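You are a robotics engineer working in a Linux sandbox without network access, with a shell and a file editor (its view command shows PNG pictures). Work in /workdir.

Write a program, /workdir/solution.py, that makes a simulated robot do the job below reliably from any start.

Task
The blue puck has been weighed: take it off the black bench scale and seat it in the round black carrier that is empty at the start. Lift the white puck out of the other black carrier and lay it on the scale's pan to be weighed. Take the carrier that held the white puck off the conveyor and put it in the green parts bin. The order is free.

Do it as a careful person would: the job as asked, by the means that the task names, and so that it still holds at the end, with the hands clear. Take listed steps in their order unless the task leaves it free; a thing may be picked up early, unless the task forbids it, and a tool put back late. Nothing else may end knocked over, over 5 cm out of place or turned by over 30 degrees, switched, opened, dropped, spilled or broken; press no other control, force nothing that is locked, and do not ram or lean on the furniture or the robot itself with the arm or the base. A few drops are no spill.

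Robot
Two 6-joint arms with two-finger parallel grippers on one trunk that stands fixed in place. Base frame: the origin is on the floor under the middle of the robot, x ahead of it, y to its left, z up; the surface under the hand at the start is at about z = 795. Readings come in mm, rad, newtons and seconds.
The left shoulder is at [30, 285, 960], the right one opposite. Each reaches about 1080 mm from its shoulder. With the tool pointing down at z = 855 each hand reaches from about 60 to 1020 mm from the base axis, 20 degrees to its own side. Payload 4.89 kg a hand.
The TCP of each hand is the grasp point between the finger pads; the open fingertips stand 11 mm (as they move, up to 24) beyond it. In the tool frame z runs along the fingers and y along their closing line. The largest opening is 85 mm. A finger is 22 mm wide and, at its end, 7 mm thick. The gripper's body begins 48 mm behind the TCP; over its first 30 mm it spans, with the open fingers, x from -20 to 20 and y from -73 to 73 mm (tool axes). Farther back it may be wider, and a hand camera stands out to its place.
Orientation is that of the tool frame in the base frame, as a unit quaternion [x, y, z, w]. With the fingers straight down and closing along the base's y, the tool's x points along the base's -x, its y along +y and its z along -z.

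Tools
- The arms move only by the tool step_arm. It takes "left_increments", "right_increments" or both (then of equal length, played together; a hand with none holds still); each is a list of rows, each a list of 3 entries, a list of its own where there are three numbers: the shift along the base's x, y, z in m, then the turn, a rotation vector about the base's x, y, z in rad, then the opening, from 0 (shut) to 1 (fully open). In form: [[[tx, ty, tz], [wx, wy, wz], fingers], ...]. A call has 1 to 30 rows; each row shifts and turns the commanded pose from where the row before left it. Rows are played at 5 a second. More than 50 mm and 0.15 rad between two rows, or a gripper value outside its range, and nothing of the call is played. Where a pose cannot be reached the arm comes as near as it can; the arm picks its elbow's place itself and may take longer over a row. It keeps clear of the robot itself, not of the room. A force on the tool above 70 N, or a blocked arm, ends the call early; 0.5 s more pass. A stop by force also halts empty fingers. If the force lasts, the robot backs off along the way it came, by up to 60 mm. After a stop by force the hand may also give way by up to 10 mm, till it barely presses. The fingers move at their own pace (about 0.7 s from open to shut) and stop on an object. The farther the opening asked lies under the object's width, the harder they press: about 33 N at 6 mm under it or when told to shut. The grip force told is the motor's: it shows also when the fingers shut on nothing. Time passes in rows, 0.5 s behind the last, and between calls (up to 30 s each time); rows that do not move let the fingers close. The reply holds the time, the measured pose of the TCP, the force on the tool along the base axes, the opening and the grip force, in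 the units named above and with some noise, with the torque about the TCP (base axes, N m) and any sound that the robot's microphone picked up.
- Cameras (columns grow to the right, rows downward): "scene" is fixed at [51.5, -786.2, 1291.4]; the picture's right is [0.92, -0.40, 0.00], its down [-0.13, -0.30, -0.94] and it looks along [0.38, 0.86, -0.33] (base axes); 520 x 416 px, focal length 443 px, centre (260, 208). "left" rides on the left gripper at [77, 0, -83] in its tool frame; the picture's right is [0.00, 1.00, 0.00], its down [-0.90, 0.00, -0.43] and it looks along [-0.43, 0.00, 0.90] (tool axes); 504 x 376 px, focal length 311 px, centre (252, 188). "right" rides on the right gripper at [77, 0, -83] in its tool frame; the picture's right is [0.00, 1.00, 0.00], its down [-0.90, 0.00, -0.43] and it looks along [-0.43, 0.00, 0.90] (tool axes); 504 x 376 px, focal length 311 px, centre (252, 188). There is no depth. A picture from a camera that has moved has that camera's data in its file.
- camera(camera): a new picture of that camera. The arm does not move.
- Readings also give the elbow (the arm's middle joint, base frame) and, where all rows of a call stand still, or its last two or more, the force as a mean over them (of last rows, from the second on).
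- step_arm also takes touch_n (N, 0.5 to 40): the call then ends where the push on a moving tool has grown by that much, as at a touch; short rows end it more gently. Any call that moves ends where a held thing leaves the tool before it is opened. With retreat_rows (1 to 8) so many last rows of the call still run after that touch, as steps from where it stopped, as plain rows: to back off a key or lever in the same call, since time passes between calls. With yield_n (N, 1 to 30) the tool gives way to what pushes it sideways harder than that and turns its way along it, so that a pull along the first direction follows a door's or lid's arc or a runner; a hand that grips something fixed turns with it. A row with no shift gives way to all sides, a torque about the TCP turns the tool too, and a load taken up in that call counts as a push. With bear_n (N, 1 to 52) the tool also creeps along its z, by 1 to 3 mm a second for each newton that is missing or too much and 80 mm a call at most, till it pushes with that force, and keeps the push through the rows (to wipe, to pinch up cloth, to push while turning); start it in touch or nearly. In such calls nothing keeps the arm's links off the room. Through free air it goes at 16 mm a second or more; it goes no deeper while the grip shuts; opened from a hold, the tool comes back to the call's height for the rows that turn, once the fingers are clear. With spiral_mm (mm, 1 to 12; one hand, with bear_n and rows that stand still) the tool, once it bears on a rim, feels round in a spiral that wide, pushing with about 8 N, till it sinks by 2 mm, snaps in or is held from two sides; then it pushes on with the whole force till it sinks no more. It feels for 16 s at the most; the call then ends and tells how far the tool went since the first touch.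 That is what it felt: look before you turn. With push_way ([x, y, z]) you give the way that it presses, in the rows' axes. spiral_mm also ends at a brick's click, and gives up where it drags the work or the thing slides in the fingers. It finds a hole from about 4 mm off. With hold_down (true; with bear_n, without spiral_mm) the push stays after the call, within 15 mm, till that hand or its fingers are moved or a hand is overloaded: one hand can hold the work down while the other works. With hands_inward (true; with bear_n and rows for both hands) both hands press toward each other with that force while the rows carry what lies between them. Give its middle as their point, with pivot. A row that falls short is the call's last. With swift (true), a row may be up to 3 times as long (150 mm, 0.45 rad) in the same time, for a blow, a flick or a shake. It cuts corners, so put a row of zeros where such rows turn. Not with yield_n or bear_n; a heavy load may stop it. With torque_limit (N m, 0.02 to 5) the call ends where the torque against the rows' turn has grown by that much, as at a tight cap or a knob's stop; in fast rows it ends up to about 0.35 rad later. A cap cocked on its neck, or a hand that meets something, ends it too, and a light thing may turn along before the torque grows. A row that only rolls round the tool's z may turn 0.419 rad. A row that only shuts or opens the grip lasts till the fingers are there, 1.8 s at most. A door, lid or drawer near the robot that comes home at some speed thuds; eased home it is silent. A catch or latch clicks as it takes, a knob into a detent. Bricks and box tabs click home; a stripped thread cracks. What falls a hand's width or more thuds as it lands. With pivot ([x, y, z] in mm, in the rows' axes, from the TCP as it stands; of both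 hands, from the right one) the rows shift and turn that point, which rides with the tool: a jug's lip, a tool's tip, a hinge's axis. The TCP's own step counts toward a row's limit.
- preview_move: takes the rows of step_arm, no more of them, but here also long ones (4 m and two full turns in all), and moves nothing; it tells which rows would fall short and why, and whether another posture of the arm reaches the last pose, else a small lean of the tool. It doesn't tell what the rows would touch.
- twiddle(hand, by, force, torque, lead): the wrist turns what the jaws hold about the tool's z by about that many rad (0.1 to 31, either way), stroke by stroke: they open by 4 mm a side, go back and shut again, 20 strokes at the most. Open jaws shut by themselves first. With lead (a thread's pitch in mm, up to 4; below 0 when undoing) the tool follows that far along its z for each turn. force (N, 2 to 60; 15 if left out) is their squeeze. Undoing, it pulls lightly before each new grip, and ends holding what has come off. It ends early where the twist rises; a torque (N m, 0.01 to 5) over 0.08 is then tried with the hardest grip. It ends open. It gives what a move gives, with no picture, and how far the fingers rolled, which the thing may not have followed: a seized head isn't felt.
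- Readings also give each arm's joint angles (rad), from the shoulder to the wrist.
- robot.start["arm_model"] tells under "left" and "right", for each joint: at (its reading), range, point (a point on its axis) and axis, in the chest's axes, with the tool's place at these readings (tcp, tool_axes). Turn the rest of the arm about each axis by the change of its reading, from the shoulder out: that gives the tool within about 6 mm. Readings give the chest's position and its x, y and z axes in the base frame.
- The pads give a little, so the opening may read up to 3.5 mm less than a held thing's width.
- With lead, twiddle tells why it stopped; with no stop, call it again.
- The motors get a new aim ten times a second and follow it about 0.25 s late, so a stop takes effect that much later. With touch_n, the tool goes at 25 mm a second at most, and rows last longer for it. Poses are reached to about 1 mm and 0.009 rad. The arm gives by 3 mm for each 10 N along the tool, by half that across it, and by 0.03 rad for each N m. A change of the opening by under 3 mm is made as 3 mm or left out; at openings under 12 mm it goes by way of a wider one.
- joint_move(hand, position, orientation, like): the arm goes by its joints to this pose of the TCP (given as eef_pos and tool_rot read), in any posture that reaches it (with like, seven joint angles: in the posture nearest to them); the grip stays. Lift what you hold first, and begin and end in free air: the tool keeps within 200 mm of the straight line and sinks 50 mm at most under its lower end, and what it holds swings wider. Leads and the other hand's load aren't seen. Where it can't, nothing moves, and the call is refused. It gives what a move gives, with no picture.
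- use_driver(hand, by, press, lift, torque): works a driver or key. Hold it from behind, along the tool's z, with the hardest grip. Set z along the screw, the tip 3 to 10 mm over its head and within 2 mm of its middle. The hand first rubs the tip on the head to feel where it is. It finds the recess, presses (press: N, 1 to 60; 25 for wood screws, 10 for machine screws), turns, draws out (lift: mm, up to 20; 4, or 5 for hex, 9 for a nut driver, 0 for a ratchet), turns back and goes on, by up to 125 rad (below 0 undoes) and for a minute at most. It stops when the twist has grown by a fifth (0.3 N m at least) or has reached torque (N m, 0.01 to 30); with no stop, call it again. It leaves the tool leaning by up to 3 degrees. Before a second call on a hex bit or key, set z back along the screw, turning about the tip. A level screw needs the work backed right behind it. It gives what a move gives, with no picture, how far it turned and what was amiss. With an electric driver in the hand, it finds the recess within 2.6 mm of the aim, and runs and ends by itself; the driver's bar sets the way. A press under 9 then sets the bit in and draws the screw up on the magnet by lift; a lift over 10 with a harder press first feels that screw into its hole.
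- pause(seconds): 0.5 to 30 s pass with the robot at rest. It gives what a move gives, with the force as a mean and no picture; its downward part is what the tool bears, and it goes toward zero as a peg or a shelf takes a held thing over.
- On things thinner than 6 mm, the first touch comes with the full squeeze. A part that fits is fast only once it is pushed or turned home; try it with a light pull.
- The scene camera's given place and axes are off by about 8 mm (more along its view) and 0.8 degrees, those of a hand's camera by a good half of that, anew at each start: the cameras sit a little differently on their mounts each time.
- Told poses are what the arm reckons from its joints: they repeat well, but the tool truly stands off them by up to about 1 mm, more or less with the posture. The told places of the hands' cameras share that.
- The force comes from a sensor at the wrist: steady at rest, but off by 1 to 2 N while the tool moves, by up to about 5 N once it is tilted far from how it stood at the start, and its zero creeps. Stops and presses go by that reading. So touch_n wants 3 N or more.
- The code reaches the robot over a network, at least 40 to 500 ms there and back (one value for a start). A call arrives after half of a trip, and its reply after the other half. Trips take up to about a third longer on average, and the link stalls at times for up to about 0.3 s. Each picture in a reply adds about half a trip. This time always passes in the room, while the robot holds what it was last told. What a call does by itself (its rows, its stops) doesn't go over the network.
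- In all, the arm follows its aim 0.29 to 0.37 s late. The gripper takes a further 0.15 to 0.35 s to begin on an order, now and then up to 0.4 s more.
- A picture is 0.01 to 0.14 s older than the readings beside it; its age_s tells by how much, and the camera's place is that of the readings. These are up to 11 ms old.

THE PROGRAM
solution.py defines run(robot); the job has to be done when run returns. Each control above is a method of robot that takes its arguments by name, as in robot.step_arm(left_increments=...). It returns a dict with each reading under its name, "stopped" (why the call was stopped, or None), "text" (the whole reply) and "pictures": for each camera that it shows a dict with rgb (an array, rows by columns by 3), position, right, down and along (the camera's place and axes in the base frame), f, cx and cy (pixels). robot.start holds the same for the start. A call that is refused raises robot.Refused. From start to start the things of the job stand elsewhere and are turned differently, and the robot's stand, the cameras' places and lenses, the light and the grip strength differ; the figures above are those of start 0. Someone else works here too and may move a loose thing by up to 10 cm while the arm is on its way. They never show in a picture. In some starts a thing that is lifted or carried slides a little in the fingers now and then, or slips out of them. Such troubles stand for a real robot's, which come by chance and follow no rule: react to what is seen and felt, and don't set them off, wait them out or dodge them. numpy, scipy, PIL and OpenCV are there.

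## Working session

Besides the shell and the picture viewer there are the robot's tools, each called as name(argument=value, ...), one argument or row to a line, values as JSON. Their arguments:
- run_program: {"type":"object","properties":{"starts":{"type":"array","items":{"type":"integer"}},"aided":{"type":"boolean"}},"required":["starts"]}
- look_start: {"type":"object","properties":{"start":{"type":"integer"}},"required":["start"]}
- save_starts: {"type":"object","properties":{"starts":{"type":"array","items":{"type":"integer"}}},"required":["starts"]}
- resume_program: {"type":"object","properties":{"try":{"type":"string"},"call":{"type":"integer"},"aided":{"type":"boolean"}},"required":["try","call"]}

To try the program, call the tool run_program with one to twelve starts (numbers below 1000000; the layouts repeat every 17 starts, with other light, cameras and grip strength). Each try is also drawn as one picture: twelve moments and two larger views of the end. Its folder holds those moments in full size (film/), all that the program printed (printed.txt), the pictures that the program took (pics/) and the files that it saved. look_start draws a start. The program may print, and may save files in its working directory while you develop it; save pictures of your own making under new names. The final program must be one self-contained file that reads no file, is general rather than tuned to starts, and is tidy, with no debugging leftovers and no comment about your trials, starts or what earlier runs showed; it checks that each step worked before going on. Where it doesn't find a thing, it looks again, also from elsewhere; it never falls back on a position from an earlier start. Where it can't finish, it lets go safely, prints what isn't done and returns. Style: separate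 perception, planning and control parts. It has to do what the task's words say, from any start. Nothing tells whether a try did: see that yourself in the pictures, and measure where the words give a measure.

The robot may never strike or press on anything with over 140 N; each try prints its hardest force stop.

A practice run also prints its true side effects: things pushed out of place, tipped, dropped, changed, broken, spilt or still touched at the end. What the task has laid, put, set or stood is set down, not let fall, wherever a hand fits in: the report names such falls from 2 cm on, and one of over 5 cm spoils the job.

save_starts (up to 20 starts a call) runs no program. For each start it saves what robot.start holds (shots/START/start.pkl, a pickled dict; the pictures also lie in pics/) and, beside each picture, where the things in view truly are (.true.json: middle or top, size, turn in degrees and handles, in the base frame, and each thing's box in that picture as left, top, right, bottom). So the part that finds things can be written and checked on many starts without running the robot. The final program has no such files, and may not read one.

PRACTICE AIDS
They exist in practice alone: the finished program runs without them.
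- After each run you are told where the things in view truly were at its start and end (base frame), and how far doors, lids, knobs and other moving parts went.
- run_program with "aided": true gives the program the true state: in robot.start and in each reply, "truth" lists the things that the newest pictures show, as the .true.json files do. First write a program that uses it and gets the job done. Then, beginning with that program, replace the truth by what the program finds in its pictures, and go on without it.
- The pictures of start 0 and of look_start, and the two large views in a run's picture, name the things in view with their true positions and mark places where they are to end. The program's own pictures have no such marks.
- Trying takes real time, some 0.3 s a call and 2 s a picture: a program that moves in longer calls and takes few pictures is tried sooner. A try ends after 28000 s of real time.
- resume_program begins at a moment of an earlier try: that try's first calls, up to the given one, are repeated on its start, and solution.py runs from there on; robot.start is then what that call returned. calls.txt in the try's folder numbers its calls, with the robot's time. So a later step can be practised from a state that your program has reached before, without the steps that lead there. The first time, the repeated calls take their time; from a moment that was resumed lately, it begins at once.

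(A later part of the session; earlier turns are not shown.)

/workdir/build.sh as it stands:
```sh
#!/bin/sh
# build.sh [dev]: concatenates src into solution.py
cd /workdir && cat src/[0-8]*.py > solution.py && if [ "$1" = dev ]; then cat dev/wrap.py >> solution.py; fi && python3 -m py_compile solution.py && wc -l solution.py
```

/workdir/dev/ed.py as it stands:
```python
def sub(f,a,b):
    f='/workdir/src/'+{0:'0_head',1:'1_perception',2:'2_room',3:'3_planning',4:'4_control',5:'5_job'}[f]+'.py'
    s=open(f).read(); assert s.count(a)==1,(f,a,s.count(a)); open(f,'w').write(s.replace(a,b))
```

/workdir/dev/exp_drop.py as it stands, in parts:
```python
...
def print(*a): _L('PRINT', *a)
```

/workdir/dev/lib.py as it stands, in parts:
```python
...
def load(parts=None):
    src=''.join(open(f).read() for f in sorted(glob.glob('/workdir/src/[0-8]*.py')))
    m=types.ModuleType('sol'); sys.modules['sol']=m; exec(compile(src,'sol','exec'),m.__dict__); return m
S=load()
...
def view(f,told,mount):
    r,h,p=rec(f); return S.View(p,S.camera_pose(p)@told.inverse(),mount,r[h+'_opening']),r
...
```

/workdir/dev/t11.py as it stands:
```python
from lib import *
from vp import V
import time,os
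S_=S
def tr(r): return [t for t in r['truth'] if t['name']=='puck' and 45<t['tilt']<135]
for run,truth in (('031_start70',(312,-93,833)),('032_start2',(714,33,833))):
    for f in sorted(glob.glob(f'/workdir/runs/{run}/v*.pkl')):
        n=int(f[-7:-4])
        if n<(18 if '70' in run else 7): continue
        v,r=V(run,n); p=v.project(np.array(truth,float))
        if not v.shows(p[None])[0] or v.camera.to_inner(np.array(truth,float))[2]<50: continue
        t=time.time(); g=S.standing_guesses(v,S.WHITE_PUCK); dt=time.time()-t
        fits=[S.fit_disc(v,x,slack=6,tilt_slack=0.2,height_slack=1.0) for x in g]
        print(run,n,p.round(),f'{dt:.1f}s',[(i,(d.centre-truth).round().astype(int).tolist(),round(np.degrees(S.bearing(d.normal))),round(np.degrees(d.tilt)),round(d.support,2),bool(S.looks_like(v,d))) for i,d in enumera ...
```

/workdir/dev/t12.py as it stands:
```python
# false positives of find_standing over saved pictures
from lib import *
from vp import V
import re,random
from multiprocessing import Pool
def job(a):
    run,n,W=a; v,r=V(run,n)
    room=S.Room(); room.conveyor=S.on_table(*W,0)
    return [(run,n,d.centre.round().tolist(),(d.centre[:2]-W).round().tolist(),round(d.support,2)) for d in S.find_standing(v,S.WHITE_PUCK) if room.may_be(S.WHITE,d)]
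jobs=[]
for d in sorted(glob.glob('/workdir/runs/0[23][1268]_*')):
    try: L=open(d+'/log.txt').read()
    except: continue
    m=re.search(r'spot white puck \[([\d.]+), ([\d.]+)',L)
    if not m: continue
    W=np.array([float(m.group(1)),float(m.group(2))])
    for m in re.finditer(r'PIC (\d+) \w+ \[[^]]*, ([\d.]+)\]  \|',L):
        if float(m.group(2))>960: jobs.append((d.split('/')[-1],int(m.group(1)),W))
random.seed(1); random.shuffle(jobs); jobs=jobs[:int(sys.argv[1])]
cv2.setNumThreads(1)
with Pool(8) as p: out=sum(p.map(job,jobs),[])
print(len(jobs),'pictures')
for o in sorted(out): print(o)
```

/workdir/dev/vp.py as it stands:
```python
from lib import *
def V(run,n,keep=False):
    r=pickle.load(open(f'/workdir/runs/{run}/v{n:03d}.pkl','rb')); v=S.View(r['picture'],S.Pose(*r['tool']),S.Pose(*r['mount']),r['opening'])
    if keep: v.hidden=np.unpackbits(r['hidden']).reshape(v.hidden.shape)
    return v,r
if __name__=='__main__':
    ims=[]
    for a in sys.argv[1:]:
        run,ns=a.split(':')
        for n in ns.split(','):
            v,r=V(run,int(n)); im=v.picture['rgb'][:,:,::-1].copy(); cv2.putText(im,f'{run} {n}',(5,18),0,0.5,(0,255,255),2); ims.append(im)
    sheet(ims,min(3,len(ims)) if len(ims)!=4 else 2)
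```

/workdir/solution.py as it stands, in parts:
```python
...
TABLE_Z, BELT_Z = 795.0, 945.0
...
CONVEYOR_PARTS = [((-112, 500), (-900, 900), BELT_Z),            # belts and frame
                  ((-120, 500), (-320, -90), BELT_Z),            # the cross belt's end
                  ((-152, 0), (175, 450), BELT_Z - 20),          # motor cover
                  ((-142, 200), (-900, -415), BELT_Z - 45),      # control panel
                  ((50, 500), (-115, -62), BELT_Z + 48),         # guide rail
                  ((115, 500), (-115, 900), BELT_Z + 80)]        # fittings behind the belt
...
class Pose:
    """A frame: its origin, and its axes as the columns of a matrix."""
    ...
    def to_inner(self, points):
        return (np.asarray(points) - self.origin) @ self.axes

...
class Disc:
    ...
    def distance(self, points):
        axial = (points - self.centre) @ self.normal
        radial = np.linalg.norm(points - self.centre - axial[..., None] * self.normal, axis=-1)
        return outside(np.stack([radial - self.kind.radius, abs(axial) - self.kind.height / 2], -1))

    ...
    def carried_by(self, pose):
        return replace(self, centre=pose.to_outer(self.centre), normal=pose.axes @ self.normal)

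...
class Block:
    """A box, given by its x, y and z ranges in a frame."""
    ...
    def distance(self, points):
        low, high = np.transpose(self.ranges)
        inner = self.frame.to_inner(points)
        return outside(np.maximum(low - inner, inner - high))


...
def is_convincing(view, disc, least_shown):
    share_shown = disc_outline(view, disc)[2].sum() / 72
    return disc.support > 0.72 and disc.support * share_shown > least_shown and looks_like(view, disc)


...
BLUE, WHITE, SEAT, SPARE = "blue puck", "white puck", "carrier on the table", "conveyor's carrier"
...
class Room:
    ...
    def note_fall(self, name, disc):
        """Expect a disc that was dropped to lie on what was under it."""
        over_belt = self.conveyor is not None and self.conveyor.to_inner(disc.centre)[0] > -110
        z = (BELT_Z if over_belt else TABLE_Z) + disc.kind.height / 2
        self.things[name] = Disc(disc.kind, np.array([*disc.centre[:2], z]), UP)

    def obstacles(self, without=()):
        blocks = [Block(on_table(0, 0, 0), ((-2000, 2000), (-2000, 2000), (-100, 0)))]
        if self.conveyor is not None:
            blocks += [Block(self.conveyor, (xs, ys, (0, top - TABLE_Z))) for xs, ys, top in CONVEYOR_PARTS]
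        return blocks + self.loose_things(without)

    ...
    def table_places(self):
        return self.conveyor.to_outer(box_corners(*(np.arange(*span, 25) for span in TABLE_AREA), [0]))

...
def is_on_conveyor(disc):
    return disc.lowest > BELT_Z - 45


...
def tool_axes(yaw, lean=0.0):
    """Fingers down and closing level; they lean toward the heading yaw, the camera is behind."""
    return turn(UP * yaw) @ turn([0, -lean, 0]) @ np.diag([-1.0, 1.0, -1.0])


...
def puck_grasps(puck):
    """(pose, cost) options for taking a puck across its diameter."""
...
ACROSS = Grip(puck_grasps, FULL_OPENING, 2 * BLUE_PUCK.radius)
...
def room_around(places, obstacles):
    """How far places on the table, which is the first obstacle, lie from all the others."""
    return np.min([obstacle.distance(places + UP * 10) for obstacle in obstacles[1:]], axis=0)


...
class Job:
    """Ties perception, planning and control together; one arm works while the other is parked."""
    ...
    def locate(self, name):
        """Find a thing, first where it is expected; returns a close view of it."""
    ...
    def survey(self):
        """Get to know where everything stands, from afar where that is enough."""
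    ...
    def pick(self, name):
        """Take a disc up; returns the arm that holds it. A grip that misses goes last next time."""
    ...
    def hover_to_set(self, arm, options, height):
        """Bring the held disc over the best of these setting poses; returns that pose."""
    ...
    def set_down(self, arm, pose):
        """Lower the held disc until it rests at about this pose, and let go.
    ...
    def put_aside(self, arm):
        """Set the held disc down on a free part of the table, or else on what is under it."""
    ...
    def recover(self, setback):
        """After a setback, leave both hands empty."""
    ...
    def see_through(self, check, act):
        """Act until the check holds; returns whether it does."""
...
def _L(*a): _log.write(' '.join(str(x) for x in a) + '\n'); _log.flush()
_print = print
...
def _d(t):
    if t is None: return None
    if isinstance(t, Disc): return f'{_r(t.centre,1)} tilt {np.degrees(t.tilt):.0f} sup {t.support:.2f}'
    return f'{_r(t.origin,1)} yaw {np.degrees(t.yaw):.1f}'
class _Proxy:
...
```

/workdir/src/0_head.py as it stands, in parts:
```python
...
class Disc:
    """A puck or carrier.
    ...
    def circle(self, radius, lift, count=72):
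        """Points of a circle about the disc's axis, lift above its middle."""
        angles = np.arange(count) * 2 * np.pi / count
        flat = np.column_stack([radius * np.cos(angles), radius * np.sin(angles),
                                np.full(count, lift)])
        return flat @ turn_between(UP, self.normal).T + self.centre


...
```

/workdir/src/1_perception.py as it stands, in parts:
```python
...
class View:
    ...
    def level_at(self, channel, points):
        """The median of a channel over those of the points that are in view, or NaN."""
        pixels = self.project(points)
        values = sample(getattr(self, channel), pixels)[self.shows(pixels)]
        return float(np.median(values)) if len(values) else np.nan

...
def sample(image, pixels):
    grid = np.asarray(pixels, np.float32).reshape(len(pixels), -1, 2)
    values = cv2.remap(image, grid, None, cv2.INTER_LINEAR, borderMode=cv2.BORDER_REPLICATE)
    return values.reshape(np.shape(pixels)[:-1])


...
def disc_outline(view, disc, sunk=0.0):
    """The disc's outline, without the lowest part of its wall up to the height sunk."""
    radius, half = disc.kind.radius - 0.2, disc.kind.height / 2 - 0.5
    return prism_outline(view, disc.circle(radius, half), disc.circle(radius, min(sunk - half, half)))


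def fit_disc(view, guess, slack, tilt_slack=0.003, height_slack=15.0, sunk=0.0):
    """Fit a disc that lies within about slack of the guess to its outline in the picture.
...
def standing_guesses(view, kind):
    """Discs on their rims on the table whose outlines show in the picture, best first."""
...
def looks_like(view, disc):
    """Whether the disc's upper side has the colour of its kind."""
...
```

```bash
cd /workdir/dev; cat > t13.py <<'EOF'
from lib import *
from vp import V
from multiprocessing import Pool
F='026_start36:33 026_start37:26 026_start39:25 026_start40:4,25,30,34 026_start41:24 026_start42:16 026_start47:21 028_start48:28 028_start49:21,36 028_start50:23 028_start56:16 028_start57:16 028_start58:23 028_start59:20,26 031_start60:19 031_start61:13'
T='031_start70:26,27,30,50,53 032_start2:7,8,9,10,12,16,17,25,26,30,31'
def job(a):
    run,n=a; v,r=V(run,n)
    return [(run,n,d.centre,d.normal,d.support) for d in [S.fit_disc(v,g,slack=6,tilt_slack=0.2,height_slack=1.0) for g in S.standing_guesses(v,S.WHITE_PUCK)] if d.support>0.6 and d.stands]
jobs=[(a.split(':')[0],int(n)) for a in (F+' '+T).split() for n in a.split(':')[1].split(',')]
cv2.setNumThreads(1)
with Pool(2) as p: out=sum(p.map(job,jobs),[])
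pickle.dump(out,open('stand.pkl','wb'))
EOF
OMP_NUM_THREADS=1 OPENBLAS_NUM_THREADS=1 python3 t13.py; cat > t14.py <<'EOF'
from lib import *
from vp import V
out=pickle.load(open('stand.pkl','rb')); seen=set()
for run,n,c,nr,sup in out:
    v,r=V(run,n); d=S.Disc(S.WHITE_PUCK,c,nr,sup)
    true=min(np.linalg.norm(c-t) for t in ((312,-93,833),(714,33,833)))<8 and run in('031_start70','032_start2')
    key=(run,n,tuple((c//15).tolist()))
    if key in seen or not S.looks_like(v,d) or (sup<0.72 and not true): continue
    seen.add(key)
    face=np.vstack([d.circle(38,9.5*s,288) for s in (-.4,0,.4)]); face=face[np.argsort(-face[:,2])[:216]]
    b=v.level_at('brightness',face)
    px,no,sh=S.disc_outline(v,d); ring=S.sample(v.brightness,px[sh]+no[sh]*5)
    print('T' if true else 'f',run[4:],n,c.round().astype(int).tolist(),f'sup {sup:.2f} shown {sh.sum()/72:.2f} b {b:.0f} ring50/75/90',(b/np.percentile(ring,[50,75,90])).round(2).tolist(),f'med {b/np.median(v.brightness):.2f} dist {np.linalg.norm(c-v.camera.origin):.0f}')
EOF
python3 t14.py | sort
```

```text
T start2 10 [714, 33, 833] sup 0.96 shown 1.00 b 251 ring50/75/90 [1.19, 1.16, 1.15] med 1.43 dist 285
T start2 16 [714, 33, 833] sup 0.93 shown 1.00 b 253 ring50/75/90 [2.27, 1.53, 1.43] med 2.22 dist 701
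T start2 17 [714, 33, 833] sup 0.94 shown 1.00 b 227 ring50/75/90 [1.26, 1.23, 1.22] med 1.46 dist 299
T start2 25 [714, 32, 833] sup 1.00 shown 0.82 b 252 ring50/75/90 [2.02, 1.43, 1.38] med 1.73 dist 339
T start2 26 [714, 33, 833] sup 0.96 shown 1.00 b 254 ring50/75/90 [1.95, 1.35, 1.32] med 1.72 dist 509
T start2 30 [714, 32, 833] sup 0.97 shown 1.00 b 244 ring50/75/90 [1.99, 1.37, 1.34] med 1.70 dist 316
T start2 31 [714, 33, 833] sup 0.99 shown 1.00 b 253 ring50/75/90 [1.85, 1.36, 1.34] med 1.63 dist 491
T start2 7 [714, 33, 833] sup 0.99 shown 1.00 b 247 ring50/75/90 [1.84, 1.37, 1.35] med 1.69 dist 290
T start2 8 [714, 34, 833] sup 0.96 shown 1.00 b 254 ring50/75/90 [1.54, 1.25, 1.24] med 1.50 dist 477
T start2 9 [714, 33, 833] sup 1.00 shown 1.00 b 254 ring50/75/90 [2.02, 1.38, 1.36] med 1.64 dist 479
T start70 26 [312, -92, 833] sup 1.00 shown 1.00 b 254 ring50/75/90 [1.44, 1.38, 1.36] med 2.28 dist 476
T start70 27 [314, -93, 833] sup 0.86 shown 1.00 b 222 ring50/75/90 [1.57, 1.5, 1.48] med 1.54 dist 444
T start70 50 [314, -93, 833] sup 0.83 shown 1.00 b 227 ring50/75/90 [1.59, 1.51, 1.48] med 1.54 dist 446
T start70 53 [315, -93, 833] sup 0.74 shown 1.00 b 222 ring50/75/90 [1.56, 1.48, 1.45] med 1.84 dist 522
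f start36 33 [354, 229, 833] sup 0.78 shown 0.89 b 121 ring50/75/90 [2.48, 0.89, 0.87] med 1.91 dist 269
f start36 33 [367, 190, 833] sup 0.78 shown 1.00 b 128 ring50/75/90 [2.51, 0.92, 0.9] med 2.02 dist 281
f start37 26 [420, 77, 833] sup 0.81 shown 0.89 b 129 ring50/75/90 [2.31, 0.9, 0.89] med 2.21 dist 269
f start39 25 [586, -83, 833] sup 0.83 shown 1.00 b 237 ring50/75/90 [5.65, 5.28, 5.07] med 1.60 dist 365
f start40 25 [592, -87, 833] sup 0.81 shown 1.00 b 254 ring50/75/90 [5.34, 5.03, 4.88] med 1.86 dist 366
f start40 25 [601, 116, 833] sup 0.78 shown 1.00 b 152 ring50/75/90 [1.62, 1.1, 0.91] med 1.12 dist 415
f start40 25 [605, -268, 833] sup 0.72 shown 1.00 b 156 ring50/75/90 [1.77, 0.92, 0.89] med 1.15 dist 417
f start40 30 [589, -81, 833] sup 0.97 shown 1.00 b 254 ring50/75/90 [4.39, 4.23, 3.87] med 1.54 dist 545
f start40 34 [591, -87, 833] sup 0.76 shown 1.00 b 254 ring50/75/90 [4.96, 4.76, 4.52] med 1.74 dist 368
f start40 34 [604, -268, 833] sup 0.76 shown 1.00 b 163 ring50/75/90 [1.75, 0.93, 0.89] med 1.11 dist 415
f start40 4 [1430, 26, 947] sup 0.72 shown 1.00 b 208 ring50/75/90 [1.39, 1.2, 1.12] med 1.17 dist 771
f start41 24 [527, -49, 833] sup 0.95 shown 0.82 b 218 ring50/75/90 [5.66, 5.44, 5.17] med 1.82 dist 290
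f start42 16 [570, -264, 833] sup 0.72 shown 1.00 b 98 ring50/75/90 [1.9, 0.89, 0.86] med 1.08 dist 417
f start47 21 [379, 394, 833] sup 0.79 shown 1.00 b 104 ring50/75/90 [2.4, 0.85, 0.83] med 1.03 dist 439
f start48 28 [455, 340, 833] sup 0.88 shown 1.00 b 144 ring50/75/90 [2.24, 0.89, 0.87] med 1.92 dist 266
f start49 21 [584, -126, 833] sup 0.96 shown 1.00 b 252 ring50/75/90 [5.31, 5.07, 4.26] med 1.93 dist 587
f start49 36 [584, -125, 833] sup 0.97 shown 0.97 b 255 ring50/75/90 [4.77, 4.49, 3.83] med 1.76 dist 586
f start50 23 [474, -129, 833] sup 0.90 shown 0.83 b 216 ring50/75/90 [6.07, 5.46, 5.17] med 2.02 dist 571
f start56 16 [792, 272, 878] sup 0.74 shown 1.00 b 144 ring50/75/90 [2.9, 2.41, 1.7] med 1.37 dist 880
f start57 16 [601, 118, 833] sup 0.74 shown 1.00 b 125 ring50/75/90 [1.64, 1.14, 0.94] med 1.20 dist 419
f start57 16 [602, -268, 833] sup 0.74 shown 1.00 b 112 ring50/75/90 [1.89, 0.9, 0.87] med 1.08 dist 414
f start58 23 [736, 398, 833] sup 0.76 shown 1.00 b 222 ring50/75/90 [1.48, 1.45, 1.43] med 1.60 dist 345
f start59 20 [400, 97, 833] sup 0.88 shown 0.89 b 114 ring50/75/90 [2.51, 0.91, 0.89] med 2.23 dist 278
f start59 26 [396, 114, 833] sup 0.82 shown 0.86 b 120 ring50/75/90 [2.4, 0.89, 0.87] med 2.21 dist 268
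f start60 19 [751, 35, 833] sup 0.83 shown 1.00 b 154 ring50/75/90 [1.0, 0.91, 0.89] med 1.12 dist 332
f start61 13 [640, 246, 933] sup 0.74 shown 1.00 b 254 ring50/75/90 [2.94, 2.36, 1.54] med 2.28 dist 862
```

```bash
cd /workdir/dev; python3 - <<'EOF'
from ed import sub
sub(1, '''    if disc.stands:
        face = np.vstack([disc.circle(radius, half * share, 288) for share in (-0.4, 0, 0.4)])
        face = face[np.argsort(-face[:, 2])[:216]]
    brightness = view.level_at("brightness", face)
''', '''    if disc.stands:
        face = np.array(sorted(disc.circle(radius, 0), key=lambda point: -point[2])[:18])
    brightness = view.level_at("brightness", face)
''')
sub(1, '''        return blue > 0.4
''', '''        return blue > 0.4
    if disc.stands:
        pixels, normals, shown = disc_outline(view, disc)
        around = sample(view.brightness, pixels + 5 * normals)[shown]
        return abs(blue) < 0.15 and np.mean(brightness > 1.08 * around) > 0.9
''')
sub(1, '''    return [disc for disc in discs if disc.stands and is_convincing(view, disc, least_shown=0.6)]
''', '''    return [disc for disc in discs if disc.stands and abs(disc.lowest - TABLE_Z) < 5
            and is_convincing(view, disc, least_shown=0.6)]
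''')
sub(2, '''        depth = self.conveyor.to_inner(disc.centre)[0]
''', '''        if any(Block(self.conveyor, ranges).distance(disc.top) < -5 for ranges in CONVEYOR_PARTS):
            return False
        depth = self.conveyor.to_inner(disc.centre)[0]
''')
EOF
cat > exp_stand.py <<'EOF'


def run(robot):
  try:
    import random
    P = _Proxy(robot); job = Job(P); room = job.room
    job.survey()
    rnd = random.Random(int(robot.start['pictures']['left']['rgb'].sum()))
    job.see_through(job.blue_is_seated, job.seat_blue)
    for i in range(8):
        try:
            job.locate(WHITE)
            if is_on_conveyor(room.things[WHITE]):
                job.put_aside(job.pick(WHITE)); job.locate(WHITE)
            job.grips[WHITE] = [replace(ACROSS, grasps=lambda d: [o for o in puck_grasps(d) if abs(-o[0].axes[2, 2] - 0.7071) < 0.01])]
            arm = job.pick(WHITE); job.grips[WHITE] = [ACROSS]
            places = room.table_places(); places = places[room_around(places, room.obstacles([WHITE])) > 55]
            opts = []
            for _ in range(40):
                ax = tool_axes(rnd.uniform(-2, 2), np.pi / 4); held = arm.load.carried_by(Pose(np.zeros(3), ax))
                opts.append((Pose(places[rnd.randrange(len(places))] - [held.centre[0], held.centre[1], held.lowest], ax), 0))
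            job.set_down(arm, job.hover_to_set(arm, opts, 30))
            _L('STOOD', _d(room.things[WHITE]))
            room.note_fall(WHITE, replace(room.things[WHITE], centre=room.conveyor.origin + [-200, -60, 0]))
            break
        except Setback as e:
            job.grips[WHITE] = [ACROSS]; job.recover(e)
    _L('RESULT', job.see_through(job.white_is_on_pan, job.lay_white))
  except Exception: _print(_tb.format_exc()[-900:])
def print(*a): _L('PRINT', *a)
EOF
cd ..; ./build.sh dev; cat dev/exp_stand.py >> solution.py; python3 -m py_compile solution.py
```

```text
1647 solution.py
```

run_program(
  starts=[1,2,3,5,14,16],
  aided=true,
)

```text
start 1: the program ran to its end; ended at 236 s after 161 calls; force stops 0; side effects: none; picture: runs/034_start1/film.png
truly, at the start (base frame, mm): puck middle [538.0, -35.0, 822.0], turned -90.0 degrees; carrier top [451.0, -211.0, 803.0], turned -15.0 degrees; puck middle [846.0, 214.0, 963.0], turned -90.0 degrees; bench scale pan top [538.0, -35.0, 813.0], turned -90.0 degrees; puck carrier middle [846.0, 214.0, 952.0], turned -90.0 degrees; good bin top [486.0, 321.0, 799.0], turned -37.0 degrees; parts bin middle [486.0, 321.0, 857.0], turned -37.0 degrees; bench scale tare button middle [434.0, -90.0, 814.0], slid to -0.0 (shut 0.0, open 2.0); puck carrier middle [451.0, -211.0, 801.0], turned -15.0 degrees
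truly, at the end (base frame, mm): puck middle [450.0, -211.0, 812.0], turned -93.0 degrees; carrier top [451.0, -211.0, 803.0], turned -15.0 degrees; puck middle [538.0, -38.0, 822.0], turned 62.0 degrees; bench scale pan top [538.0, -35.0, 813.0], turned -90.0 degrees; puck carrier middle [846.0, 214.0, 952.0], turned -90.0 degrees; bench scale middle [520.0, -35.0, 804.0], turned -90.0 degrees; bench scale tare button middle [434.0, -90.0, 814.0], slid to -0.0 (shut 0.0, open 2.0); puck carrier middle [451.0, -211.0, 801.0], turned -15.0 degrees; start button middle [739.0, -255.0, 874.0], slid to -0.0 (shut 0.0, open 4.0); stop button middle [739.0, -317.0, 874.0], slid to -0.0 (shut 0.0, open 4.0); reset button middle [739.0, -379.0, 874.0], slid to -0.0 (shut 0.0, open 4.0); jog button middle [739.0, -441.0, 874.0], slid to -0.0 (shut 0.0, open 4.0); read button middle [739.0, -503.0, 874.0], slid to -0.0 (shut 0.0, open 4.0); parts bin middle [485.0, 322.0, 857.0], turned -37.0 degrees
truly, parts that move: bench scale tare button slides from 0 (shut) to 2 (open) mm: -0 at the start, -0 to -0 on the way, -0 at the end; stop button slides from 0 (shut) to 4 (open) mm: -0 at the start, -0 to -0 on the way, -0 at the end; reset button slides from 0 (shut) to 4 (open) mm: -0 at the start, -0 to -0 on the way, -0 at the end; start button slides from 0 (shut) to 4 (open) mm: -0 at the start, -0 to -0 on the way, -0 at the end; jog button slides from 0 (shut) to 4 (open) mm: -0 at the start, -0 to -0 on the way, -0 at the end; read button slides from 0 (shut) to 4 (open) mm: -0 at the start, -0 to -0 on the way, -0 at the end; direction switch turns from -30 (shut) to 30 (open) degrees: -30 at the start, -30 to -30 on the way, -30 at the end; camera hold switch turns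 from -30 (shut) to 30 (open) degrees: -30 at the start, -30 to -30 on the way, -30 at the end

start 2: the program ran to its end; ended at 239 s after 149 calls; force stops 0; side effects: none; picture: runs/034_start2/film.png
truly, at the start (base frame, mm): puck middle [538.0, -135.0, 822.0], turned -90.0 degrees; carrier top [617.0, -356.0, 803.0], turned 138.0 degrees; puck middle [846.0, 114.0, 963.0], turned -90.0 degrees; bench scale pan top [538.0, -135.0, 813.0], turned -90.0 degrees; puck carrier middle [846.0, 114.0, 952.0], turned -90.0 degrees; good bin top [435.0, 261.0, 799.0], turned 18.0 degrees; bench scale tare button middle [434.0, -190.0, 814.0], slid to -0.0 (shut 0.0, open 2.0); puck carrier middle [617.0, -356.0, 801.0], turned 138.0 degrees; start button middle [739.0, -355.0, 874.0], slid to -0.0 (shut 0.0, open 4.0); bench scale middle [520.0, -135.0, 804.0], turned -90.0 degrees; parts bin middle [435.0, 261.0, 857.0], turned 18.0 degrees; stop button middle [739.0, -417.0, 874.0], slid to -0.0 (shut 0.0, open 4.0); reset button middle [739.0, -479.0, 874.0], slid to -0.0 (shut 0.0, open 4.0)
truly, at the end (base frame, mm): puck middle [616.0, -356.0, 812.0], turned -93.0 degrees; carrier top [617.0, -356.0, 803.0], turned 138.0 degrees; puck middle [538.0, -134.0, 822.0], turned -141.0 degrees; bench scale pan top [538.0, -135.0, 813.0], turned -90.0 degrees; puck carrier middle [846.0, 114.0, 952.0], turned -90.0 degrees; good bin top [435.0, 261.0, 799.0], turned 18.0 degrees; bench scale middle [520.0, -135.0, 804.0], turned -90.0 degrees; bench scale tare button middle [434.0, -190.0, 814.0], slid to -0.0 (shut 0.0, open 2.0); puck carrier middle [617.0, -356.0, 801.0], turned 138.0 degrees; start button middle [739.0, -355.0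, 874.0], slid to -0.0 (shut 0.0, open 4.0); stop button middle [739.0, -417.0, 874.0], slid to -0.0 (shut 0.0, open 4.0)
truly, parts that move: bench scale tare button slides from 0 (shut) to 2 (open) mm: -0 at the start, -0 to -0 on the way, -0 at the end; start button slides from 0 (shut) to 4 (open) mm: -0 at the start, -0 to -0 on the way, -0 at the end; stop button slides from 0 (shut) to 4 (open) mm: -0 at the start, -0 to -0 on the way, -0 at the end; reset button slides from 0 (shut) to 4 (open) mm: -0 at the start, -0 to -0 on the way, -0 at the end; read button slides from 0 (shut) to 4 (open) mm: -0 at the start, -0 to -0 on the way, -0 at the end; direction switch turns from -30 (shut) to 30 (open) degrees: -30 at the start, -30 to -30 on the way, -30 at the end; camera hold switch turns from -30 (shut) to 30 (open) degrees: -30 at the start, -30 to -30 on the way, -30 at the end; speed dial turns from -60 (shut) to 60 (open) degrees: 0 at the start, 0 to 0 on the way, 0 at the end

start 3: the program ran to its end; ended at 270 s after 171 calls; force stops 0; side effects: none; picture: runs/034_start3/film.png
truly, at the start (base frame, mm): puck middle [538.0, -85.0, 822.0], turned -90.0 degrees; carrier top [483.0, -320.0, 803.0], turned -7.0 degrees; puck middle [846.0, 164.0, 963.0], turned -90.0 degrees; bench scale pan top [538.0, -85.0, 813.0], turned -90.0 degrees; puck carrier middle [846.0, 164.0, 952.0], turned -90.0 degrees; good bin top [488.0, 154.0, 799.0], turned -163.0 degrees; parts bin middle [488.0, 154.0, 857.0], turned -163.0 degrees; bench scale tare button middle [434.0, -140.0, 814.0], slid to -0.0 (shut 0.0, open 2.0); start button middle [739.0, -305.0, 874.0], slid to -0.0 (shut 0.0, open 4.0); bench scale middle [520.0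, -85.0, 804.0], turned -90.0 degrees; puck carrier middle [483.0, -320.0, 801.0], turned -7.0 degrees; stop button middle [739.0, -367.0, 874.0], slid to -0.0 (shut 0.0, open 4.0)
truly, at the end (base frame, mm): puck middle [484.0, -319.0, 812.0], turned -85.0 degrees; carrier top [483.0, -320.0, 803.0], turned -7.0 degrees; puck middle [542.0, -86.0, 822.0], turned -17.0 degrees; bench scale pan top [538.0, -85.0, 813.0], turned -90.0 degrees; puck carrier middle [846.0, 164.0, 952.0], turned -90.0 degrees; good bin top [488.0, 154.0, 799.0], turned -163.0 degrees; bench scale middle [520.0, -85.0, 804.0], turned -90.0 degrees; bench scale tare button middle [434.0, -140.0, 814.0], slid to -0.0 (shut 0.0, open 2.0); parts bin middle [488.0, 154.0, 857.0], turned -163.0 degrees; puck carrier middle [483.0, -320.0, 801.0], turned -7.0 degrees; start button middle [739.0, -305.0, 874.0], slid to -0.0 (shut 0.0, open 4.0); stop button middle [739.0, -367.0, 874.0], slid to -0.0 (shut 0.0, open 4.0); reset button middle [739.0, -429.0, 874.0], slid to -0.0 (shut 0.0, open 4.0); jog button middle [739.0, -491.0, 874.0], slid to -0.0 (shut 0.0, open 4.0)
truly, parts that move: bench scale tare button slides from 0 (shut) to 2 (open) mm: -0 at the start, -0 to -0 on the way, -0 at the end; start button slides from 0 (shut) to 4 (open) mm: -0 at the start, -0 to -0 on the way, -0 at the end; stop button slides from 0 (shut) to 4 (open) mm: -0 at the start, -0 to -0 on the way, -0 at the end; reset button slides from 0 (shut) to 4 (open) mm: -0 at the start, -0 to -0 on the way, -0 at the end; jog button slides from 0 (shut) to 4 (open) mm: -0 at the start, -0 to -0 on the way, -0 at the end; direction switch turns from -30 (shut) to 30 (open) degrees: -30 at the start, -30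 to -30 on the way, -30 at the end; camera hold switch turns from -30 (shut) to 30 (open) degrees: -30 at the start, -30 to -30 on the way, -30 at the end; zero button slides from 0 (shut) to 4 (open) mm: -0 at the start, -0 to -0 on the way, -0 at the end

start 5: the program ran to its end; ended at 218 s after 144 calls; force stops 0; side effects: good bin was pushed out of place; picture: runs/034_start5/film.png
truly, at the start (base frame, mm): puck middle [588.0, -85.0, 822.0], turned -90.0 degrees; carrier top [688.0, -290.0, 803.0], turned 123.0 degrees; puck middle [896.0, 164.0, 963.0], turned -90.0 degrees; bench scale pan top [588.0, -85.0, 813.0], turned -90.0 degrees; puck carrier middle [896.0, 164.0, 952.0], turned -90.0 degrees; good bin top [485.0, 375.0, 799.0], turned -174.0 degrees; parts bin middle [485.0, 375.0, 857.0], turned -174.0 degrees; bench scale tare button middle [484.0, -140.0, 814.0], slid to -0.0 (shut 0.0, open 2.0); bench scale middle [570.0, -85.0, 804.0], turned -90.0 degrees
truly, at the end (base frame, mm): puck middle [688.0, -290.0, 812.0], turned -90.0 degrees; carrier top [688.0, -290.0, 803.0], turned 123.0 degrees; puck middle [588.0, -88.0, 822.0], turned 146.0 degrees; bench scale pan top [588.0, -85.0, 813.0], turned -90.0 degrees; puck carrier middle [896.0, 164.0, 952.0], turned -90.0 degrees; bench scale middle [570.0, -85.0, 804.0], turned -90.0 degrees; bench scale tare button middle [484.0, -140.0, 814.0], slid to -0.0 (shut 0.0, open 2.0); puck carrier middle [688.0, -290.0, 801.0], turned 123.0 degrees; start button middle [789.0, -305.0, 874.0], slid to -0.0 (shut 0.0, open 4.0); stop button middle [789.0, -367.0, 874.0], slid to -0.0 (shut 0.0, open 4.0); reset button middle [789.0, -429.0, 874.0], slid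 to -0.0 (shut 0.0, open 4.0); jog button middle [789.0, -491.0, 874.0], slid to -0.0 (shut 0.0, open 4.0); read button middle [789.0, -553.0, 874.0], slid to -0.0 (shut 0.0, open 4.0)
truly, parts that move: bench scale tare button slides from 0 (shut) to 2 (open) mm: -0 at the start, -0 to -0 on the way, -0 at the end; stop button slides from 0 (shut) to 4 (open) mm: -0 at the start, -0 to -0 on the way, -0 at the end; reset button slides from 0 (shut) to 4 (open) mm: -0 at the start, -0 to -0 on the way, -0 at the end; start button slides from 0 (shut) to 4 (open) mm: -0 at the start, -0 to -0 on the way, -0 at the end; jog button slides from 0 (shut) to 4 (open) mm: -0 at the start, -0 to -0 on the way, -0 at the end; read button slides from 0 (shut) to 4 (open) mm: -0 at the start, -0 to -0 on the way, -0 at the end; direction switch turns from -30 (shut) to 30 (open) degrees: -30 at the start, -30 to -30 on the way, -30 at the end; camera hold switch turns from -30 (shut) to 30 (open) degrees: -30 at the start, -30 to -30 on the way, -30 at the end

start 14: the program ran to its end; ended at 239 s after 158 calls; force stops 0; side effects: none; picture: runs/034_start14/film.png
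truly, at the start (base frame, mm): puck middle [588.0, -85.0, 822.0], turned -90.0 degrees; carrier top [605.0, -278.0, 803.0], turned 99.0 degrees; puck middle [896.0, 164.0, 963.0], turned -90.0 degrees; bench scale pan top [588.0, -85.0, 813.0], turned -90.0 degrees; puck carrier middle [896.0, 164.0, 952.0], turned -90.0 degrees; good bin top [537.0, 370.0, 799.0], turned 21.0 degrees; bench scale tare button middle [484.0, -140.0, 814.0], slid to -0.0 (shut 0.0, open 2.0); puck carrier middle [605.0, -278.0, 801.0], turned 99.0 degrees; bench scale middle [570.0, -85.0, 804.0], turned -90.0 degrees; parts bin middle [537.0, 370.0, 857.0], turned 21.0 degrees; start button middle [789.0, -305.0, 874.0], slid to -0.0 (shut 0.0, open 4.0); stop button middle [789.0, -367.0, 874.0], slid to -0.0 (shut 0.0, open 4.0)
truly, at the end (base frame, mm): puck middle [605.0, -279.0, 812.0], turned -90.0 degrees; carrier top [605.0, -278.0, 803.0], turned 99.0 degrees; puck middle [591.0, -85.0, 822.0], turned 77.0 degrees; bench scale pan top [588.0, -85.0, 813.0], turned -90.0 degrees; puck carrier middle [896.0, 164.0, 952.0], turned -90.0 degrees; bench scale middle [570.0, -85.0, 804.0], turned -90.0 degrees; bench scale tare button middle [484.0, -140.0, 814.0], slid to -0.0 (shut 0.0, open 2.0); puck carrier middle [605.0, -278.0, 801.0], turned 99.0 degrees; start button middle [789.0, -305.0, 874.0], slid to -0.0 (shut 0.0, open 4.0); stop button middle [789.0, -367.0, 874.0], slid to -0.0 (shut 0.0, open 4.0)
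truly, parts that move: bench scale tare button slides from 0 (shut) to 2 (open) mm: -0 at the start, -0 to -0 on the way, -0 at the end; start button slides from 0 (shut) to 4 (open) mm: -0 at the start, -0 to -0 on the way, -0 at the end; stop button slides from 0 (shut) to 4 (open) mm: -0 at the start, -0 to -0 on the way, -0 at the end; reset button slides from 0 (shut) to 4 (open) mm: -0 at the start, -0 to -0 on the way, -0 at the end; direction switch turns from -30 (shut) to 30 (open) degrees: -30 at the start, -30 to -30 on the way, -30 at the end; camera hold switch turns from -30 (shut) to 30 (open) degrees: -30 at the start, -30 to -30 on the way, -30 at the end; speed dial turns from -60 (shut) to 60 (open) degrees: 0 at the start, 0 to 0 on the way, 0 at the end; emergency stop knob slides from 0 (shut) to 8 (open) mm: 0 at the start, 0 to 0 on the way, 0 at the end

start 16: the program ran to its end; ended at 172 s after 113 calls; force stops 0; side effects: none; picture: runs/034_start16/film.png
truly, at the start (base frame, mm): puck middle [488.0, -135.0, 822.0], turned -90.0 degrees; carrier top [423.0, -389.0, 803.0], turned 54.0 degrees; puck middle [796.0, 114.0, 963.0], turned -90.0 degrees; bench scale pan top [488.0, -135.0, 813.0], turned -90.0 degrees; puck carrier middle [796.0, 114.0, 952.0], turned -90.0 degrees; start button middle [689.0, -355.0, 874.0], slid to -0.0 (shut 0.0, open 4.0); parts bin middle [304.0, 110.0, 857.0], turned -143.0 degrees; stop button middle [689.0, -417.0, 874.0], slid to -0.0 (shut 0.0, open 4.0); bench scale tare button middle [384.0, -190.0, 814.0], slid to -0.0 (shut 0.0, open 2.0); puck carrier middle [423.0, -389.0, 801.0], turned 54.0 degrees; bench scale middle [470.0, -135.0, 804.0], turned -90.0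 degrees; reset button middle [689.0, -479.0, 874.0], slid to -0.0 (shut 0.0, open 4.0)
truly, at the end (base frame, mm): puck middle [422.0, -389.0, 812.0], turned -90.0 degrees; carrier top [423.0, -389.0, 803.0], turned 54.0 degrees; puck middle [489.0, -138.0, 822.0], turned 143.0 degrees; bench scale pan top [488.0, -135.0, 813.0], turned -90.0 degrees; puck carrier middle [796.0, 114.0, 952.0], turned -90.0 degrees; bench scale middle [470.0, -135.0, 804.0], turned -90.0 degrees; bench scale tare button middle [384.0, -190.0, 814.0], slid to -0.0 (shut 0.0, open 2.0); parts bin middle [304.0, 110.0, 857.0], turned -143.0 degrees; puck carrier middle [423.0, -389.0, 801.0], turned 54.0 degrees; start button middle [689.0, -355.0, 874.0], slid to -0.0 (shut 0.0, open 4.0); stop button middle [689.0, -417.0, 874.0], slid to -0.0 (shut 0.0, open 4.0); reset button middle [689.0, -479.0, 874.0], slid to -0.0 (shut 0.0, open 4.0)
truly, parts that move: start button slides from 0 (shut) to 4 (open) mm: -0 at the start, -0 to -0 on the way, -0 at the end; stop button slides from 0 (shut) to 4 (open) mm: -0 at the start, -0 to -0 on the way, -0 at the end; bench scale tare button slides from 0 (shut) to 2 (open) mm: -0 at the start, -0 to -0 on the way, -0 at the end; reset button slides from 0 (shut) to 4 (open) mm: -0 at the start, -0 to -0 on the way, -0 at the end; jog button slides from 0 (shut) to 4 (open) mm: -0 at the start, -0 to -0 on the way, -0 at the end; read button slides from 0 (shut) to 4 (open) mm: -0 at the start, -0 to -0 on the way, -0 at the end; direction switch turns from -30 (shut) to 30 (open) degrees: -30 at the start, -30 to -30 on the way, -30 at the end; camera hold switch turns from -30 (shut) to 30 (open) degrees: -30 at the start, -30 to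 -30 on the way, -30 at the end
```

```bash
cd /workdir; cat build.sh; wc -l src/*; ls runs | tail -20; cat dev/exp_stand.py; ls runs/034_start5 runs/034_start5/film
```

```text
#!/bin/sh
# build.sh [dev]: concatenates src into solution.py
cd /workdir && cat src/[0-8]*.py > solution.py && if [ "$1" = dev ]; then cat dev/wrap.py >> solution.py; fi && python3 -m py_compile solution.py && wc -l solution.py
  213 src/0_head.py
  456 src/1_perception.py
  130 src/2_room.py
  283 src/3_planning.py
  131 src/4_control.py
  381 src/5_job.py
 1594 total
031_start67
031_start68
031_start69
031_start70
031_start71
032_start0
032_start1
032_start2
032_start3
032_start4
032_start5
032_start6
032_start7
033_start5
034_start1
034_start14
034_start16
034_start2
034_start3
034_start5


def run(robot):
  try:
    import random
    P = _Proxy(robot); job = Job(P); room = job.room
    job.survey()
    rnd = random.Random(int(robot.start['pictures']['left']['rgb'].sum()))
    job.see_through(job.blue_is_seated, job.seat_blue)
    for i in range(8):
        try:
            job.locate(WHITE)
            if is_on_conveyor(room.things[WHITE]):
                job.put_aside(job.pick(WHITE)); job.locate(WHITE)
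            job.grips[WHITE] = [replace(ACROSS, grasps=lambda d: [o for o in puck_grasps(d) if abs(-o[0].axes[2, 2] - 0.7071) < 0.01])]
            arm = job.pick(WHITE); job.grips[WHITE] = [ACROSS]
            places = room.table_places(); places = places[room_around(places, room.obstacles([WHITE])) > 55]
            opts = []
            for _ in range(40):
                ax = tool_axes(rnd.uniform(-2, 2), np.pi / 4); held = arm.load.carried_by(Pose(np.zeros(3), ax))
                opts.append((Pose(places[rnd.randrange(len(places))] - [held.centre[0], held.centre[1], held.lowest], ax), 0))
            job.set_down(arm, job.hover_to_set(arm, opts, 30))
            _L('STOOD', _d(room.things[WHITE]))
            room.note_fall(WHITE, replace(room.things[WHITE], centre=room.conveyor.origin + [-200, -60, 0]))
            break
        except Setback as e:
            job.grips[WHITE] = [ACROSS]; job.recover(e)
    _L('RESULT', job.see_through(job.white_is_on_pan, job.lay_white))
  except Exception: _print(_tb.format_exc()[-900:])
def print(*a): _L('PRINT', *a)
runs/034_start5:
calls.txt
film
film.png
log.txt
pics
printed.txt
solution.py
v000.pkl
v001.pkl
v002.pkl
v003.pkl
v004.pkl
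v005.pkl
v006.pkl
v007.pkl
v008.pkl
v009.pkl
v010.pkl
v011.pkl
v012.pkl
v013.pkl
v014.pkl
v015.pkl
v016.pkl
v017.pkl
v018.pkl
v019.pkl
v020.pkl
v021.pkl
v022.pkl
v023.pkl
v024.pkl
v025.pkl
v026.pkl
v027.pkl

runs/034_start5/film:
00_0s.png
01_17s.png
02_29s.png
03_46s.png
04_64s.png
05_83s.png
06_93s.png
07_116s.png
08_140s.png
09_169s.png
10_190s.png
11_218s.png
```

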